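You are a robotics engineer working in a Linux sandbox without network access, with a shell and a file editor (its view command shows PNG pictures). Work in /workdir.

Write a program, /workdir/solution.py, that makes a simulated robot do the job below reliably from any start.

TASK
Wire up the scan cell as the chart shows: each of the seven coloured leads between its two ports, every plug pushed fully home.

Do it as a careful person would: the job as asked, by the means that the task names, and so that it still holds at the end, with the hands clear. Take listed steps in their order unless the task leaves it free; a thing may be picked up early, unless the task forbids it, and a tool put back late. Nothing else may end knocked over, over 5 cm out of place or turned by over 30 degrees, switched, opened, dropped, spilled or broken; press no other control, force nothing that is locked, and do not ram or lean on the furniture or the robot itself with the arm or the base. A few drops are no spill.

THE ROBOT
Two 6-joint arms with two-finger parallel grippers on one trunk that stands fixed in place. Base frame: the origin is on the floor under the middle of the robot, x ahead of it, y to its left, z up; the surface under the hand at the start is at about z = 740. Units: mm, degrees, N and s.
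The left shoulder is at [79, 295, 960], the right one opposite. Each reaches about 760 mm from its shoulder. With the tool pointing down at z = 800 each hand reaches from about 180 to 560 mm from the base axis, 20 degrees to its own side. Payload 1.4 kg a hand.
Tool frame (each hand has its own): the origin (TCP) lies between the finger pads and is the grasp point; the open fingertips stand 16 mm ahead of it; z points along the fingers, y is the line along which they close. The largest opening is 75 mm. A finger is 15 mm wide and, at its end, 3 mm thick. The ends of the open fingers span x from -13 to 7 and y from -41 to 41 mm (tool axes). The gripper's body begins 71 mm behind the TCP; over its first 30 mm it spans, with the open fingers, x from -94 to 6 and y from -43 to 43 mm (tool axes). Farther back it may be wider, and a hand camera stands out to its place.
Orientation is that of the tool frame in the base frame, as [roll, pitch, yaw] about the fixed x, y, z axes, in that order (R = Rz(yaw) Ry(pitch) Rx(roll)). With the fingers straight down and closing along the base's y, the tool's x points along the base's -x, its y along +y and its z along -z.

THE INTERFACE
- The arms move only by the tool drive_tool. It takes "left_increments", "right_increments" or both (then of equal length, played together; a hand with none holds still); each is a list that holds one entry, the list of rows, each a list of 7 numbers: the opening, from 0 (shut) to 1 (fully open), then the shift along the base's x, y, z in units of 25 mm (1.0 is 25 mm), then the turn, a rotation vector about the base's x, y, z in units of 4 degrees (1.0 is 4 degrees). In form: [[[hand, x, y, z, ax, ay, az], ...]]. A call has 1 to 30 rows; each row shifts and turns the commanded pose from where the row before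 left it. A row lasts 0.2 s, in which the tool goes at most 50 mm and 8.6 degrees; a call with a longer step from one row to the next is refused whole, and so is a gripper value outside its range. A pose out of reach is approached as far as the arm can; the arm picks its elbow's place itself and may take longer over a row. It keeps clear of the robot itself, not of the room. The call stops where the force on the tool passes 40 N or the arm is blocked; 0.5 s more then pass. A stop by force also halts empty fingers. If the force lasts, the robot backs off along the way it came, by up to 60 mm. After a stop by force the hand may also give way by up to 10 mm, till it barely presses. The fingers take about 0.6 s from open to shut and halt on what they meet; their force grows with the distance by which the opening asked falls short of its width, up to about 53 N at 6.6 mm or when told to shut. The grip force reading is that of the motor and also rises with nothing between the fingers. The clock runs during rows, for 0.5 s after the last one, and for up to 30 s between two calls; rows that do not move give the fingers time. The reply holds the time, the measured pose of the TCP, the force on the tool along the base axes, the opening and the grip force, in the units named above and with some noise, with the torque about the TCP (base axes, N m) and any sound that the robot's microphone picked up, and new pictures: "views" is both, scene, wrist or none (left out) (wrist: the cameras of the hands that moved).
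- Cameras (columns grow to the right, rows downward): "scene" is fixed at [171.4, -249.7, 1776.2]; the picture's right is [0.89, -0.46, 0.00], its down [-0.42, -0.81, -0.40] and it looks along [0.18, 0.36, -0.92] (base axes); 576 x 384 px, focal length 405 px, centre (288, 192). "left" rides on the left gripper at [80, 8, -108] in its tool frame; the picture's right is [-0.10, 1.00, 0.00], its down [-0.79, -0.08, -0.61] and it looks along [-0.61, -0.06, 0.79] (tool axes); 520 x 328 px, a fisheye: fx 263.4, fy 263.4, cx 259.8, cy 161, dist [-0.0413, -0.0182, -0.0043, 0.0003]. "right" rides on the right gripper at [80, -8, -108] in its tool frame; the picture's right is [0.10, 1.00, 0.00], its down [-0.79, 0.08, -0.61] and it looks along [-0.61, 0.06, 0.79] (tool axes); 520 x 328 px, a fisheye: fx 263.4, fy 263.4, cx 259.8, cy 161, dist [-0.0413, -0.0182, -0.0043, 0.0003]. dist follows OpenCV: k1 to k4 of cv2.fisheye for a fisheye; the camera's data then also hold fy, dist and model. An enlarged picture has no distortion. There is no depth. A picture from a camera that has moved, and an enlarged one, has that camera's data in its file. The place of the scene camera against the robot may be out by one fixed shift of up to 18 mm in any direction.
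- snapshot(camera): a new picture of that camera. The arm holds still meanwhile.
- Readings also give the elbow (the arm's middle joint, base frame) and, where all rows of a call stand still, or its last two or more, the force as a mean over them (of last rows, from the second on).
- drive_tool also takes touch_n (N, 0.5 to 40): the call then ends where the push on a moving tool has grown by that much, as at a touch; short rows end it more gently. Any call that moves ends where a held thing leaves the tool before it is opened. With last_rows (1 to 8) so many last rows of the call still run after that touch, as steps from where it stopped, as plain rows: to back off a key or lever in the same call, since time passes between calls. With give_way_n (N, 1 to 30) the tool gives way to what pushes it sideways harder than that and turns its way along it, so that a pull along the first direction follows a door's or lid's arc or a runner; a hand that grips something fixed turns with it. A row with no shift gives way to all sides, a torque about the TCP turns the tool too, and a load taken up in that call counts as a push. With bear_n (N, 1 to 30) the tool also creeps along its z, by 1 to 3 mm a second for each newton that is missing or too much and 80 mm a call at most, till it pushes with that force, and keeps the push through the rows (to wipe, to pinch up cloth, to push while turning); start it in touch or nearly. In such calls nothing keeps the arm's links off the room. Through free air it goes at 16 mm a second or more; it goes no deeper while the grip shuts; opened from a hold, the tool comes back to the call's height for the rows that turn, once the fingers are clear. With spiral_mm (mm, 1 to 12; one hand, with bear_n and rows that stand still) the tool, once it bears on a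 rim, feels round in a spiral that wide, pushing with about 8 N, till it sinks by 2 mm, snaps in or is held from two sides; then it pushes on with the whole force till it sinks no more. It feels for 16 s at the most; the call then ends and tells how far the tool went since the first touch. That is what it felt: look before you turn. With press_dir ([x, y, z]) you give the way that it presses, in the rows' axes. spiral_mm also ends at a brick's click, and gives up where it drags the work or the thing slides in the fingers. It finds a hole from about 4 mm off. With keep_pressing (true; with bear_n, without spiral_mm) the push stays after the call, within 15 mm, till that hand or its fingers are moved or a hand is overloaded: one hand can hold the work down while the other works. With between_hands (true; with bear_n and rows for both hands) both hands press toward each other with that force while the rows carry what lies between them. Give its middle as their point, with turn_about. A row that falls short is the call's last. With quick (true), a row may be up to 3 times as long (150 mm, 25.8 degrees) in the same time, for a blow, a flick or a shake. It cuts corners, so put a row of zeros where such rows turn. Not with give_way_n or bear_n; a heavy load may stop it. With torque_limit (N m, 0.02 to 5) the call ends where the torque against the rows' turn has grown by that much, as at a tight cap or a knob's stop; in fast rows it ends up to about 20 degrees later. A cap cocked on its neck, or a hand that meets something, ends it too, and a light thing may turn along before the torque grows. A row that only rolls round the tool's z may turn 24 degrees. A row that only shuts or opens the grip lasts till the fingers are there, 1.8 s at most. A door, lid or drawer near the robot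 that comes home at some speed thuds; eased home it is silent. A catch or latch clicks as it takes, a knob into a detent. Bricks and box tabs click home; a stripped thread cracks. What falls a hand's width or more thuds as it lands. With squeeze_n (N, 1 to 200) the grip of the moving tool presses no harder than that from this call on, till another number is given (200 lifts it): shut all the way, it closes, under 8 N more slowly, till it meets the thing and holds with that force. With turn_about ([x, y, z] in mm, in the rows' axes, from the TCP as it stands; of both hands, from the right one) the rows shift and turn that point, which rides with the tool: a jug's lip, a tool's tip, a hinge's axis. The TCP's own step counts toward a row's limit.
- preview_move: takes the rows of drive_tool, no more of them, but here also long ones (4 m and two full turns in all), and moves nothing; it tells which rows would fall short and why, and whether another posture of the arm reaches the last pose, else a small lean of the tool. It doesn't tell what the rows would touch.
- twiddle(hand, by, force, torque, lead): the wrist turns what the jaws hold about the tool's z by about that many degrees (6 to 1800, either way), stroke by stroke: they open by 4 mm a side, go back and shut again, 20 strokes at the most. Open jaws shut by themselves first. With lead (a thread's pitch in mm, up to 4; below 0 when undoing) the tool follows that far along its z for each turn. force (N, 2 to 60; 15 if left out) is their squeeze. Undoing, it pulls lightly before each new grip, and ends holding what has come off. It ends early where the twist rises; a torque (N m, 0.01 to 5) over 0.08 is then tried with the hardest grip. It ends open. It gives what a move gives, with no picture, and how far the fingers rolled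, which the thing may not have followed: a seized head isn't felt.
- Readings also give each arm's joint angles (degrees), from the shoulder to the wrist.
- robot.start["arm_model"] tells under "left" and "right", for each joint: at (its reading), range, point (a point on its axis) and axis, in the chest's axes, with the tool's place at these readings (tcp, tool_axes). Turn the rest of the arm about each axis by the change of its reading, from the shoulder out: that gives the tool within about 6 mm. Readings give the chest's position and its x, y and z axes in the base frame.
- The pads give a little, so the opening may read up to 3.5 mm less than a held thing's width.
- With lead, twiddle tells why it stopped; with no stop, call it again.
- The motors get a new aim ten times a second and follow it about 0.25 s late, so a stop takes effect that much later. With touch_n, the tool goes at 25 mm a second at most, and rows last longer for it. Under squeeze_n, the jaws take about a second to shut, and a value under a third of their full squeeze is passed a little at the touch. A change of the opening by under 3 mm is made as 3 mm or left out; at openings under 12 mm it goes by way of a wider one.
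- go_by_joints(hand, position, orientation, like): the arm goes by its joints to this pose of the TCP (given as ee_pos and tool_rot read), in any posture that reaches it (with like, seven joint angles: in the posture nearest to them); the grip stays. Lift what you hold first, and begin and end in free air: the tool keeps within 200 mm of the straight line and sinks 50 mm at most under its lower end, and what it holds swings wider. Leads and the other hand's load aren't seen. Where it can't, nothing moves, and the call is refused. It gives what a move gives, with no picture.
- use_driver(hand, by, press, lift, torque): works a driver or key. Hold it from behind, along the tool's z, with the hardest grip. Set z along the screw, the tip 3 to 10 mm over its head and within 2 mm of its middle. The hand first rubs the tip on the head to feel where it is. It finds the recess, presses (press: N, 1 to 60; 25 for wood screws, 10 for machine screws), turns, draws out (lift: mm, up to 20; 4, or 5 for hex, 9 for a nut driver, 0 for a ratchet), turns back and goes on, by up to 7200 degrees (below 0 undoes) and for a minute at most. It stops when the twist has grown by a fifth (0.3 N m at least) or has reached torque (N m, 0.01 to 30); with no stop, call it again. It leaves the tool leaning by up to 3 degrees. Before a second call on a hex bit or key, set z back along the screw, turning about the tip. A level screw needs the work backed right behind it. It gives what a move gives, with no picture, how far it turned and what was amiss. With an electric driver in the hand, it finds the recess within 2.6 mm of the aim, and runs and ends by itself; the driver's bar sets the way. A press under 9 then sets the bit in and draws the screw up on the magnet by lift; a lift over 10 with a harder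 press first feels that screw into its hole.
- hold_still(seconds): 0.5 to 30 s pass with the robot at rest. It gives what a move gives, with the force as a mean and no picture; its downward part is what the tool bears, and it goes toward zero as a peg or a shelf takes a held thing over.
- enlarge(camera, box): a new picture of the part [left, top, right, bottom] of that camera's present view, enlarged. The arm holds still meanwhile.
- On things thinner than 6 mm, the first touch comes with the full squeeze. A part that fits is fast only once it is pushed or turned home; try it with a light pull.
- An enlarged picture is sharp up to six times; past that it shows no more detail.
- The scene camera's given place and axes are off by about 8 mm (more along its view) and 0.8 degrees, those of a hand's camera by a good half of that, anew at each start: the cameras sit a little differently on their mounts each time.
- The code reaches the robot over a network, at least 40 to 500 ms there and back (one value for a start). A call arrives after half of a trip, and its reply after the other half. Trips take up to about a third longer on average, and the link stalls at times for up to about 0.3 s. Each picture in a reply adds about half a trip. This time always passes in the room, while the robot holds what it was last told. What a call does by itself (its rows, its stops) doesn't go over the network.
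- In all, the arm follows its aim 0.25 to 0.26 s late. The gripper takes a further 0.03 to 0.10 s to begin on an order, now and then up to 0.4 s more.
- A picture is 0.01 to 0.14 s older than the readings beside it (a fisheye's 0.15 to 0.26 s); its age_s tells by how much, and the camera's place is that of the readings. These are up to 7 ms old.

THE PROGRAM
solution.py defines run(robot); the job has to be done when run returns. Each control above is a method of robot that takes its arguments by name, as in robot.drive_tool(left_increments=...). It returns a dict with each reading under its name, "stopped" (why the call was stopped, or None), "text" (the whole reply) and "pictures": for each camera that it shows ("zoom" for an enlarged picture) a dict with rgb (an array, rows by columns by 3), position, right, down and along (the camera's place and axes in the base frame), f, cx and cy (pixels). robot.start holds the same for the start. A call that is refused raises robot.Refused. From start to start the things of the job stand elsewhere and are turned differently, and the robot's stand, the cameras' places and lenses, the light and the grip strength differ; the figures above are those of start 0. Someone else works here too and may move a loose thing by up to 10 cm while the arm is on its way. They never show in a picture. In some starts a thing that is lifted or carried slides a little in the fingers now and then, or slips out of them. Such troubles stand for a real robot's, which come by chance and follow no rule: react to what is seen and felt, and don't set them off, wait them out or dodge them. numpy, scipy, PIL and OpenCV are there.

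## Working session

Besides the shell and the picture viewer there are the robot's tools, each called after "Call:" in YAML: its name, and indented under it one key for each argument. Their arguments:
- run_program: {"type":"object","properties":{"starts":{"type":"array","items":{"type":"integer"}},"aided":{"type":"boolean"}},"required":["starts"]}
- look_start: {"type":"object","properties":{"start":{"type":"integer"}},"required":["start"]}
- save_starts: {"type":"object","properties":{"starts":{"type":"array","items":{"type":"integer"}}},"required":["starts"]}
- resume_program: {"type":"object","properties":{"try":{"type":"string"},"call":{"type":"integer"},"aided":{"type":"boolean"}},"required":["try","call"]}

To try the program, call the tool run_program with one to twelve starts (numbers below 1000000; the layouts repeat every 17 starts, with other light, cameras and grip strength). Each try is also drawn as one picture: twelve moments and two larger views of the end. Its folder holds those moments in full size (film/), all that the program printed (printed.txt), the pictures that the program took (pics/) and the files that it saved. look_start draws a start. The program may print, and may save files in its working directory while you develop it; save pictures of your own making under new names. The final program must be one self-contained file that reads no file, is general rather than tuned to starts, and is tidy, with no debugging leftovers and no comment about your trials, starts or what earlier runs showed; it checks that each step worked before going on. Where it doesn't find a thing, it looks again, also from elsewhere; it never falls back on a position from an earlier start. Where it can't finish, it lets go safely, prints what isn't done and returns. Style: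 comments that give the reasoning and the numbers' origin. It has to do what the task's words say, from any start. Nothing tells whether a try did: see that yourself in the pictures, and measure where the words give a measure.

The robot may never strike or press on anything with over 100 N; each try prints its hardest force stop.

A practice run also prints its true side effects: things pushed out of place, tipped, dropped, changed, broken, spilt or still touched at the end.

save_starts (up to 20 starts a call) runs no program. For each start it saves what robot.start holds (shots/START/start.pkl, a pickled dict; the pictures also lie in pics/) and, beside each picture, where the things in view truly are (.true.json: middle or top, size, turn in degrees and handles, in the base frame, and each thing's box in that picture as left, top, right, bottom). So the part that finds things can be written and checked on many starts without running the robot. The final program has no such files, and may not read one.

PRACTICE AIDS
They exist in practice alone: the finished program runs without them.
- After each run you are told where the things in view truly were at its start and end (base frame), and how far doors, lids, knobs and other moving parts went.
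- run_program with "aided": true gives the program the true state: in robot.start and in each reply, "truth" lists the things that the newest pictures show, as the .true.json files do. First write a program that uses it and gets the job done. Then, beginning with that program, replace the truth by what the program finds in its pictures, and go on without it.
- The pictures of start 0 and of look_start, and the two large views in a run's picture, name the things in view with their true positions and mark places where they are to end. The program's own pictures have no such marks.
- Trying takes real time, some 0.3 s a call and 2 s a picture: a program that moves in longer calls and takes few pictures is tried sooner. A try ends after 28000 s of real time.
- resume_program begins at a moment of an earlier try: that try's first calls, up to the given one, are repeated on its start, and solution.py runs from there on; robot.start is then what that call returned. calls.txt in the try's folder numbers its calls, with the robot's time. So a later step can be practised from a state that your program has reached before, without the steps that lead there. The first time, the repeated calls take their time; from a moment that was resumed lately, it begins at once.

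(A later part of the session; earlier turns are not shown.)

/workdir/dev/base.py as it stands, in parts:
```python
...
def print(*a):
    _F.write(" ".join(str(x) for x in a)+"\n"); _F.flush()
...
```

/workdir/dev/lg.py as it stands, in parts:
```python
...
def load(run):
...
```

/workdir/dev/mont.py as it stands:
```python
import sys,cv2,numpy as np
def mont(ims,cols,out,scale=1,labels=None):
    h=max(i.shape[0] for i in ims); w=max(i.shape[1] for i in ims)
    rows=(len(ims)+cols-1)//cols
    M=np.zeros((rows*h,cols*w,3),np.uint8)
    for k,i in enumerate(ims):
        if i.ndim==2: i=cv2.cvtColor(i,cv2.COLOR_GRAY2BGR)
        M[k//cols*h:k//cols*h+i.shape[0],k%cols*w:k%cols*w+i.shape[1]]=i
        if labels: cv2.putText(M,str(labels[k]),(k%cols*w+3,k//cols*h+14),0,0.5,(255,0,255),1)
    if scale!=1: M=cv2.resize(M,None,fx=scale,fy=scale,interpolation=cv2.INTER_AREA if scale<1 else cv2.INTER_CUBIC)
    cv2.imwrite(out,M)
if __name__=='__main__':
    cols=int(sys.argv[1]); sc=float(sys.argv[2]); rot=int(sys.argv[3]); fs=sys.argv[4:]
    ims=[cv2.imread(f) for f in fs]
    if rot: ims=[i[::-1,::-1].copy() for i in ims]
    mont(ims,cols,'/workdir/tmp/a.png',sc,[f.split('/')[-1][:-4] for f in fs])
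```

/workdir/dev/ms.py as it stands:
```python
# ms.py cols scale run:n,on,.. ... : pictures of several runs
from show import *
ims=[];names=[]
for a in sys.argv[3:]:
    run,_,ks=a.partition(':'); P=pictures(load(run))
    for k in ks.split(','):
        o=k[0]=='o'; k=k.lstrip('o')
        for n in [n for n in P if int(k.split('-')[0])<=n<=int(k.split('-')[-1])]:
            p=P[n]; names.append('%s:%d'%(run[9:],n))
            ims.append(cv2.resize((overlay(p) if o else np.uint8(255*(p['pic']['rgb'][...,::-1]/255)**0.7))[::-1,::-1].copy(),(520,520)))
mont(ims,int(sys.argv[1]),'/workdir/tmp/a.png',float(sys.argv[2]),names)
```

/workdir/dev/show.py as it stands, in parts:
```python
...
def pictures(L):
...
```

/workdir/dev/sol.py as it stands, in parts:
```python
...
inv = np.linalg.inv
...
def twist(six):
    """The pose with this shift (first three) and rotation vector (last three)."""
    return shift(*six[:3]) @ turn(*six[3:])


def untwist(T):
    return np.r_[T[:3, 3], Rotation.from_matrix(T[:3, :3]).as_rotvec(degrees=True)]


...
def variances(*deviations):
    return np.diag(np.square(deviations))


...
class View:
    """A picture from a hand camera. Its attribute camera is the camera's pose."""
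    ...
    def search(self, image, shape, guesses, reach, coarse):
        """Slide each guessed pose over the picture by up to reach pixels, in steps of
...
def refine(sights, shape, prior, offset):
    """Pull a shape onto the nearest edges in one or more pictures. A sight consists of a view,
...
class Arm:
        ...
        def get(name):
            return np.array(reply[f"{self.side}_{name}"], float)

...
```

```bash
cd /workdir/dev; python3 ms.py 3 0.9 020_start30:o2,o8,o50,50,o42 020_start29:o2; grep -h fingers ../runs/0{18,19,20}_*/out.txt | cut -c1-90
```

```text
2    fingers left True 0.72 174 [-1.3 -3.5 -6.5  0.2  0.0  0.5]
8    fingers right True 0.67 174 [-0.1 -2.4 -7.1  0.1  0.1  0.0]
2    fingers left True 0.76 169 [-0.3 -5.8  1.4  0.1  0.0  0.2]
8    fingers right True 0.67 176 [-1.1  1.5 -9.1 -0.1 -0.0  0.1]
2    fingers left True 0.74 167 [-1.4 -1.5  5.2 -0.1  0.0  0.1]
8    fingers right True 0.62 167 [-1.1  2.3  6.0 -0.0 -0.2  0.1]
2    fingers left True 0.66 169 [-0.8 -0.4  2.1  0.1  0.0 -0.0]
8    fingers right True 0.75 174 [ 1.7  2.9 -5.1 -0.0  0.1 -0.4]
2    fingers left True 0.77 171 [ 1.1  0.6 -0.4  0.1  0.2  0.1]
8    fingers right True 0.72 170 [-1.9  2.9  0.9 -0.2 -0.1 -0.5]
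2    fingers left True 0.70 169 [-3.1 -0.4  1.0  0.0 -0.1  0.5]
8    fingers right True 0.74 175 [ 3.0  0.5 -7.3  0.0  0.1  0.0]
2    fingers left True 0.71 165 [ 1.2  1.4  7.8 -0.2  0.1  0.1]
8    fingers right True 0.74 170 [-0.9 -3.9  0.3  0.1 -0.1 -0.2]
2    fingers left True 0.70 169 [-1.6 -1.0  1.3 -0.0 -0.0  0.1]
8    fingers right True 0.69 168 [ 0.5  0.3  3.7 -0.1 -0.0  0.3]
2    fingers left True 0.72 174 [-1.3 -3.5 -6.5  0.2  0.0  0.5]
8    fingers right True 0.67 174 [-0.0 -2.4 -7.1  0.1  0.0  0.0]
2    fingers left True 0.71 170 [-2.4 -4.8  0.2  0.1 -0.1  0.2]
8    fingers right True 0.70 172 [ 2.4 -1.6 -3.0  0.1 -0.0 -0.4]
2    fingers left True 0.66 169 [-0.8 -0.4  2.1  0.1  0.0 -0.0]
8    fingers right True 0.75 174 [ 1.7  2.9 -5.1 -0.0  0.1 -0.4]
2    fingers left True 0.77 171 [ 1.1  0.6 -0.4  0.1  0.2  0.1]
8    fingers right True 0.72 170 [-1.9  2.9  0.9 -0.2 -0.1 -0.5]
2    fingers left True 0.70 169 [-3.1 -0.4  1.0  0.0 -0.1  0.5]
8    fingers right True 0.74 175 [ 2.9  0.5 -7.3  0.0  0.1  0.0]
2    fingers left True 0.73 169 [-0.7  0.3  1.5 -0.0  0.1  0.3]
8    fingers right True 0.68 169 [-2.9  0.6  2.9  0.0 -0.2 -0.6]
2    fingers left True 0.70 165 [ 1.2  1.4  7.8 -0.2  0.1  0.1]
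8    fingers right True 0.74 170 [-0.9 -3.9  0.3  0.1 -0.1 -0.2]
2    fingers left True 0.67 172 [ 3.4 -0.1 -3.5 -0.1  0.1 -0.3]
8    fingers right True 0.74 171 [ 0.6 -2.1 -1.1  0.1 -0.0  0.0]
2    fingers left True 0.64 174 [ 1.1 -1.0 -6.7 -0.0  0.0  0.2]
8    fingers right True 0.64 164 [ 2.6  2.8  8.8 -0.1 -0.1  0.1]
2    fingers left True 0.72 168 [ 5.5 -0.3  3.4 -0.1  0.4  0.5]
8    fingers right True 0.75 171 [ 2.0  0.3 -1.0 -0.0  0.0  0.2]
2    fingers left True 0.70 170 [-0.9 -0.9 -1.2 -0.0  0.0  0.5]
8    fingers right True 0.70 170 [-0.3 -2.6  0.7  0.0 -0.1  0.3]
2    fingers left True 0.71 174 [-5.0 -2.3 -7.7  0.0 -0.2 -0.0]
8    fingers right True 0.65 171 [-1.2 -1.3 -2.0  0.0 -0.1 -0.4]
2    fingers left True 0.54 168 [-0.1 -0.9 -1.5  0.1 -0.1 -0.4]
8    fingers right True 0.71 168 [ 2.1 -5.9  3.9  0.2  0.1  0.2]
2    fingers left True 0.71 166 [ 3.7 -3.5  5.6  0.1  0.3  0.2]
8    fingers right True 0.73 169 [-1.3  1.2  0.6 -0.0 -0.1 -0.3]
2    fingers left True 0.71 165 [ 0.7  1.6  7.7 -0.2  0.1  0.6]
8    fingers right True 0.80 172 [-2.6 -1.5 -4.0  0.0 -0.1 -0.6]
```

View /workdir/tmp/a.png

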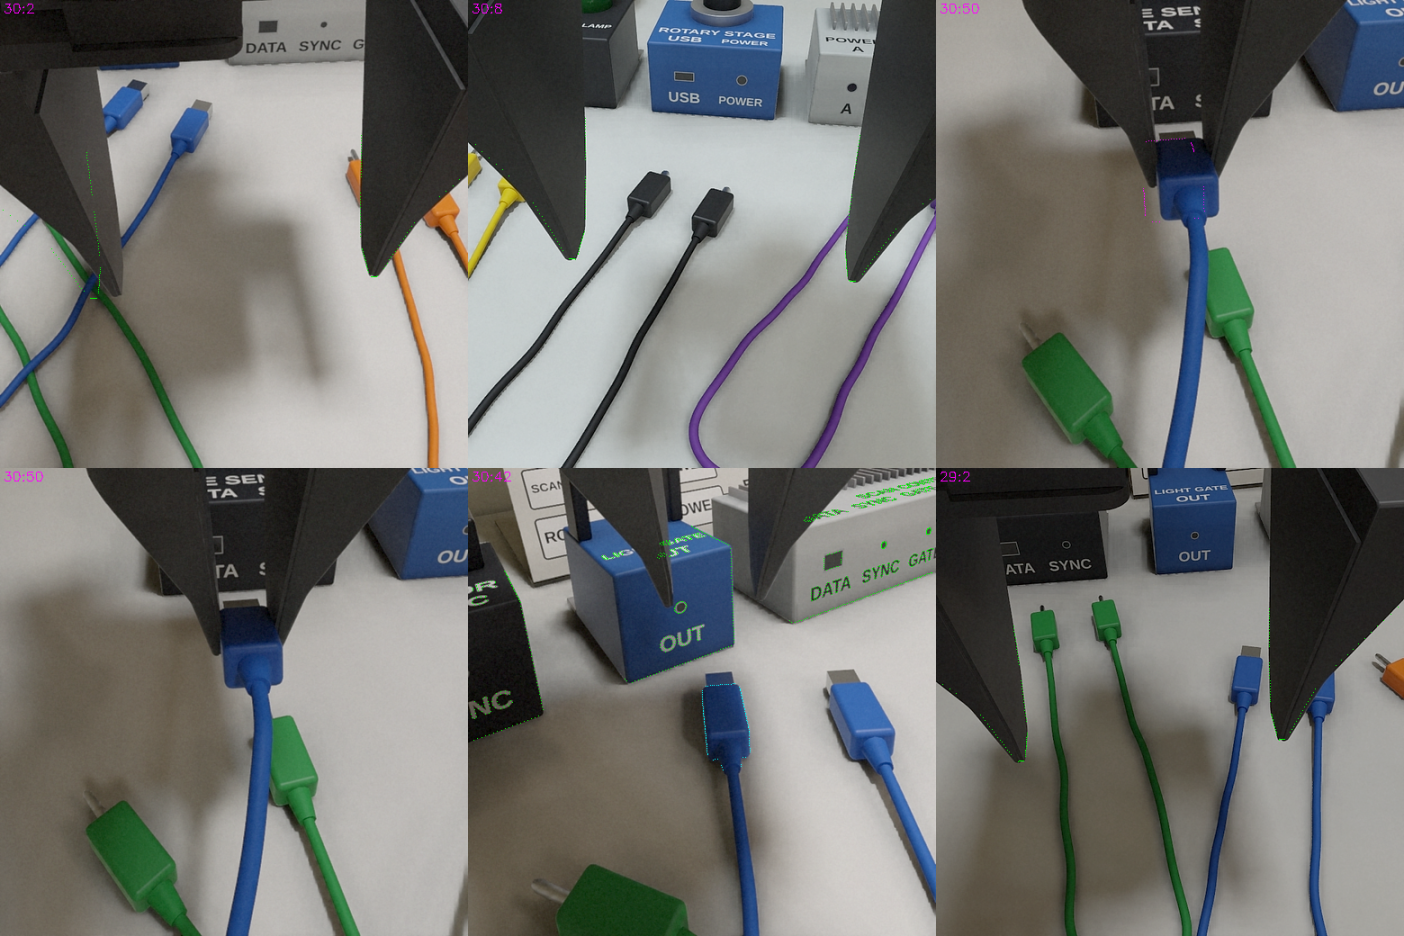

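```bash
cd /workdir; grep -n "def open_fingers_shape" -A28 src/20_shapes.py; cat dev/show.py; cat dev/lg.py; ls runs | sed 's/_start.*//' | uniq -c
```

```text
176:def open_fingers_shape(_eye):
177-    parts = []
178-    for side in (1, -1):
179-        line = (FINGER + (0, FULL_OPENING / 2, 0)) * (1, side, 1)
180-        outward = [(-1, 0, 1), (-1, 0, 1), (0, 0, 1), (0, 0, 1), (0, side, 0), (0, side, 0)]
181-        for a, b, out in zip(line, line[1:], outward):
182-            parts.append(edges(np.linspace(a, b, 22)[3:-3], unit(b - a), np.array(out)))
183-    return np.vstack(parts)
184-
185-
186-def hand_hulls(opening):
187-    """Convex point sets, in the tool frame, that cover the hand in its own camera."""
188-    root = np.array([(15, 20, -67), (12, 0, -67), (-66, 0, -67), (-10, 34, -67), (8, 0, -11)])
189-    hulls = [(piece + (0, opening / 2, 0)) * (1, side, 1) for side in (1, -1)
190-             for piece in (np.vstack([FINGER[:6], root[4:]]), np.vstack([FINGER[[0, 5, 6]], root]))]
191-    return hulls + [grid((-94, 15), range(-60, 61, 20), (-66, -130))]
192-
193-
194-@lru_cache(None)
195-def hand_surface(opening):
196-    """Points all over the fingers, the gripper's body and the camera, in the tool frame."""
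197-    z = np.r_[16:-12:-3, -16:-70:-6]
198-    front = np.interp(z, (-70, -13, 2, 16), (-67, -27.5, -16.5, -5.5))
199-    ridge = np.interp(z, FINGER[:3:-1, 2], FINGER[:3:-1, 1])
200-    finger = np.vstack([np.c_[front + part * (TIP[0] - front), opening / 2 + y, z]
201-                        for part in (0, 0.5, 1) for y in (0 * z, 2.4 + part * (ridge - 2.4))])
202-    return np.vstack([finger, finger * (1, -1, 1), grid((-94, -44, 6), (-45, 45), (-71, -110)),
203-                      grid((40, 70, 105), (-30, 0, 30), (-90, -130))])
204-
# show.py run cols scale n1 n2 ... : pictures by call number (as in out.txt), upright; prefix o = with overlays
from lg import *
from sol import *
from mont import mont
def pictures(L):
    n=0; P={}
    for r in L:
        if r[0] in('start','look','cal','plug','note'):
            if r[0]!='start' and r[1] in P: P[r[1]].setdefault(r[0],[]).append(r[2])
            continue
        n+=1
        if r[2].get('pictures'): P[n]=dict(pic=list(r[2]['pictures'].values())[0])
    return P
def view(p):
    l=p['look'][0]; c=(p.get('cal') or [l])[-1]
    return View(p['pic'],c['camera'],c['mount'],c['width'])
def overlay(p,up=1):
    v=view(p); im=cv2.resize(np.uint8(255*(p['pic']['rgb'][...,::-1]/255)**0.7),None,fx=up,fy=up,interpolation=cv2.INTER_CUBIC)
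    def dots(px,c):
        for u,w in np.round((px+0.5)*up-0.5).astype(int): im[w,u]=c
    if 'cal' in p and not p['cal'][0]['row']:
        v.free[3:-3,3:-3]=1; dots(v.draw(open_fingers_shape,inv(p['cal'][-1]['mount']))[1],(0,255,0))
    elif 'cal' in p: dots(v.draw(row_shape,inv(v.camera))[1],(0,255,0))
    for g in p.get('plug',[]): dots(v.draw(plug_shape,inv(g['camera'])@g['T'])[1],(255,255,0) if g['match']>.6 else (255,0,255))
    return im
if __name__=='__main__':
    P=pictures(load(sys.argv[1])); ims=[]; names=[]
    for a in sys.argv[4:]:
        o=a[0]=='o'; a=a.lstrip('o')
        ns=[n for n in P if int(a.split('-')[0])<=n<=int(a.split('-')[-1])]
        for n in ns:
            p=P[n]; names.append(n)
            ims.append((overlay(p) if o else np.uint8(255*(p['pic']['rgb'][...,::-1]/255)**0.7))[::-1,::-1].copy())
    mont(ims,int(sys.argv[2]),'/workdir/tmp/a.png',float(sys.argv[3]),names)
import pickle,sys,numpy as np
sys.path.insert(0,'/workdir/dev')
np.set_printoptions(precision=2,suppress=True,linewidth=200)
def load(run):
    import glob
    p=glob.glob('/workdir/runs/%s*/log.pkl'%run) if '_' not in run else ['/workdir/runs/%s/log.pkl'%run]
    f=open(p[0],'rb'); out=[]
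    while True:
        try: out.append(pickle.load(f))
        except (EOFError,pickle.UnpicklingError): break
    import os,cv2
    files=sorted(glob.glob(os.path.dirname(p[0])+'/pics/*zoom.png'),key=lambda f:int(os.path.basename(f).split('_')[0])); k=0
    class Lazy(dict):
        def __missing__(s,key):
            if key!='rgb': raise KeyError(key)
            return cv2.imread(s['file'])[...,::-1].copy()
    for r in out:
        if r[0]=='enlarge':
            if k<len(files): r[2]['pictures']['zoom']=Lazy(r[2]['pictures']['zoom'],file=files[k])
            k+=1
    return out
      1 002
      2 003
      1 004
      1 005
      1 006
      1 007
      1 008
      1 009
      4 010
      3 011
     12 012
      4 013
      1 014
      6 015
      6 016
      6 017
      7 018
      8 019
      8 020
```

```bash
cd /workdir/dev; cat > k1.py <<'E'
# finger fits on all runs
from show import *
import glob,time,os
cv2.setNumThreads(1)
runs=[os.path.basename(r) for r in sorted(glob.glob('/workdir/runs/0*')) if os.path.basename(r)[:3] in sys.argv[1:]]
for run in runs:
    L=load(run); P=pictures(L)
    for n,p in P.items():
        if 'cal' in p and not p['cal'][0]['row']:
            l=p['look'][0]; v=View(p['pic'],l['camera'],l['mount'],l['width']); v.free[3:-3,3:-3]=1
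            image=v.tone.mean(2); E=l['mount']; prior=variances(3,3,6,.5,.5,.5)
            place=lambda o: inv(E@twist(o))
            t=time.time()
            found=v.search(image,open_fingers_shape,[place([0,0,z,0,0,0]) for z in range(-24,25,2)],80,2)
            fits=[refine([(v,image,place,(6,4,3,2,2,1.5))],open_fingers_shape,prior,untwist(inv(T@E))) for T in found[:4]]
            f=max(fits,key=lambda f:f.match)
            old=untwist(inv(E)@p['cal'][0]['mount'])
            print(run,n,'%.2f %.2f'%(p['cal'][0]['fit'][2],f.match),np.array([g.match for g in fits]),f.offset[:3],(f.offset-old)[:3],'%.1f'%(time.time()-t))
E
python3 k1.py 012 020
```

```text
012_start1 2 0.70 0.70 [0.7 0.7 0.7 0.7] [-1.45 -0.89  1.37] [0.11 0.06 0.03] 0.1
012_start1 8 0.70 0.71 [0.69 0.69 0.71 0.69] [0.51 0.34 3.77] [-0.06 -0.01  0.06] 0.1
012_start10 2 0.71 0.72 [0.71 0.71 0.71 0.72] [-2.13  4.2   3.33] [ 0.22 -0.21  0.08] 0.1
012_start10 8 0.71 0.72 [0.72 0.72 0.72 0.72] [ 2.28 -2.37 -9.78] [-0.2   0.21 -0.17] 0.1
012_start12 2 0.76 0.76 [0.75 0.76 0.76 0.76] [-0.29 -5.48  1.42] [0.01 0.31 0.01] 0.1
012_start12 8 0.66 0.65 [0.65 0.65 0.65 0.65] [-1.04  1.55 -9.27] [ 0.13 -0.06 -0.2 ] 0.1
012_start13 2 0.66 0.66 [0.66 0.51 0.49 0.53] [2.09 3.28 1.4 ] [-0.09 -0.22  0.02] 0.1
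012_start13 8 0.71 0.71 [0.71 0.71 0.71 0.71] [-0.9  -3.97  9.13] [0.05 0.17 0.07] 0.1
012_start14 2 0.72 0.72 [0.72 0.72 0.72 0.72] [-1.3  -1.48  5.3 ] [0.13 0.08 0.11] 0.1
012_start14 8 0.57 0.59 [0.59 0.57 0.59 0.59] [-1.22  1.4   6.69] [-0.15  0.21 -0.2 ] 0.1
012_start15 2 0.73 0.71 [0.71 0.71 0.71 0.71] [-1.2  -4.44 -0.5 ] [0.09 0.39 0.05] 0.1
012_start15 8 0.75 0.75 [0.75 0.75 0.75 0.75] [ 1.91  0.99 -0.85] [-0.13 -0.07 -0.02] 0.1
012_start2 2 0.71 0.71 [0.71 0.71 0.7  0.71] [-2.28 -4.45  0.19] [0.17 0.35 0.03] 0.1
012_start2 8 0.71 0.70 [0.7  0.7  0.69 0.7 ] [ 2.25 -1.41 -3.13] [-0.17  0.12 -0.05] 0.1
012_start3 2 0.67 0.67 [0.67 0.67 0.67 0.67] [-0.79 -0.39  2.19] [0.05 0.02 0.03] 0.1
012_start3 8 0.75 0.75 [0.75 0.75 0.75 0.75] [ 1.52  2.72 -5.17] [-0.15 -0.17 -0.08] 0.1
012_start5 2 0.71 0.71 [0.71 0.71 0.71 0.71] [-1.98 -7.77  2.36] [0.16 0.45 0.02] 0.1
012_start5 8 0.71 0.70 [0.7 0.7 0.7 0.7] [0.03 0.47 0.02] [-0.01 -0.04 -0.  ] 0.1
012_start6 2 0.77 0.76 [0.76 0.76 0.76 0.51] [ 1.08  0.55 -0.37] [-0.07 -0.04 -0.01] 0.1
012_start6 8 0.72 0.72 [0.72 0.72 0.72 0.72] [-1.84  2.82  0.94] [ 0.08 -0.12  0.03] 0.1
012_start8 2 0.72 0.72 [0.72 0.72 0.72 0.72] [-0.61  0.23  1.52] [0.07 0.   0.03] 0.1
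012_start8 8 0.67 0.67 [0.67 0.67 0.58 0.53] [-2.69  0.58  2.9 ] [ 0.17 -0.08  0.05] 0.1
012_start9 2 0.70 0.71 [0.71 0.71 0.71 0.71] [1.16 1.33 7.96] [-0.06 -0.06  0.11] 0.1
012_start9 8 0.74 0.73 [0.73 0.73 0.73 0.73] [-0.81 -3.69  0.34] [0.09 0.24 0.01] 0.1
020_start20 2 0.67 0.66 [0.65 0.65 0.66 0.65] [ 3.16 -0.15 -3.52] [-0.28 -0.02 -0.07] 0.1
020_start20 8 0.74 0.74 [0.74 0.74 0.74 0.74] [ 0.6  -1.99 -1.15] [-0.04  0.12 -0.03] 0.1
020_start21 2 0.64 0.63 [0.63 0.63 0.63 0.55] [ 0.92 -0.93 -6.8 ] [-0.13  0.08 -0.13] 0.1
020_start21 8 0.64 0.68 [0.68 0.68 0.68 0.68] [2.5  2.53 9.02] [-0.06 -0.27  0.27] 0.1
020_start22 2 0.72 0.75 [0.75 0.75 0.75 0.75] [ 5.17 -0.33  3.44] [-0.3  -0.05  0.02] 0.1
020_start22 8 0.75 0.75 [0.74 0.75 0.75 0.74] [ 1.89  0.24 -1.04] [-0.15 -0.02 -0.02] 0.1
020_start27 2 0.70 0.70 [0.7  0.7  0.7  0.55] [-0.86 -0.87 -1.2 ] [ 0.06  0.05 -0.02] 0.1
020_start27 8 0.70 0.69 [0.69 0.69 0.69 0.69] [-0.39 -2.55  0.23] [-0.12  0.01 -0.46] 0.1
020_start29 2 0.71 0.72 [0.71 0.72 0.71 0.71] [-4.57 -2.14 -7.81] [ 0.39  0.21 -0.13] 0.1
020_start29 8 0.65 0.65 [0.65 0.65 0.65 0.65] [-1.14 -1.2  -2.02] [ 0.1   0.07 -0.05] 0.1
020_start30 2 0.54 0.76 [0.76 0.76 0.76 0.76] [  2.11   0.01 -14.85] [  2.24   0.87 -13.32] 0.1
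020_start30 8 0.71 0.70 [0.7 0.7 0.7 0.7] [ 1.98 -5.57  3.93] [-0.11  0.28  0.02] 0.1
020_start32 2 0.71 0.72 [0.72 0.71 0.72 0.71] [ 3.49 -3.25  5.68] [-0.23  0.22  0.05] 0.1
020_start32 8 0.73 0.74 [0.73 0.73 0.73 0.74] [-1.23  1.15  0.62] [ 0.08 -0.08  0.01] 0.1
020_start33 2 0.71 0.71 [0.71 0.71 0.71 0.71] [0.72 1.57 7.8 ] [-0.02 -0.08  0.09] 0.1
020_start33 8 0.80 0.82 [0.79 0.77 0.79 0.82] [-2.48 -1.31 -4.05] [ 0.14  0.16 -0.05] 0.1
```

```bash
cd /workdir/dev; cat > s9.py <<'E'
from lg import *
L=load(sys.argv[1]); n=0
for r in L:
    if r[0] in('start','look','cal','plug','note'): continue
    n+=1
    if r[2].get('truth'):
        print(r[2]['truth'][:3]); break
E
python3 s9.py 019_start3; python3 ms.py 3 0.9 020_start20:538 020_start32:387 020_start27:372,376 020_start20:536,540; python3 -c "
import cv2,glob
fs=sorted(glob.glob('/workdir/runs/020_start20/film/*')); print(fs)"
```

```text
[{'name': 'blue lead', 'centre': [374.0, 143.0, 743.0], 'corners': [[305.0, 81.0, 742.0], [474.0, 184.0, 746.0], [451.0, 219.0, 746.0], [290.0, 108.0, 742.0]], 'top_z': 746.0}, {'name': 'blue plug', 'centre': [471.0, 233.0, 746.0], 'size': [16.0, 13.0, 53.0], 'yaw': -56.0, 'tilt': 90, 'foot_top_z': [740.0, 753.0]}, {'name': 'blue plug', 'centre': [494.0, 198.0, 746.0], 'size': [16.0, 13.0, 53.0], 'yaw': -57.0, 'tilt': 90, 'foot_top_z': [740.0, 753.0]}]
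['/workdir/runs/020_start20/film/00_0s.png', '/workdir/runs/020_start20/film/01_39s.png', '/workdir/runs/020_start20/film/02_76s.png', '/workdir/runs/020_start20/film/03_111s.png', '/workdir/runs/020_start20/film/04_160s.png', '/workdir/runs/020_start20/film/05_235s.png', '/workdir/runs/020_start20/film/06_377s.png', '/workdir/runs/020_start20/film/07_527s.png', '/workdir/runs/020_start20/film/08_687s.png', '/workdir/runs/020_start20/film/09_804s.png', '/workdir/runs/020_start20/film/10_944s.png', '/workdir/runs/020_start20/film/11_1061s.png']
```

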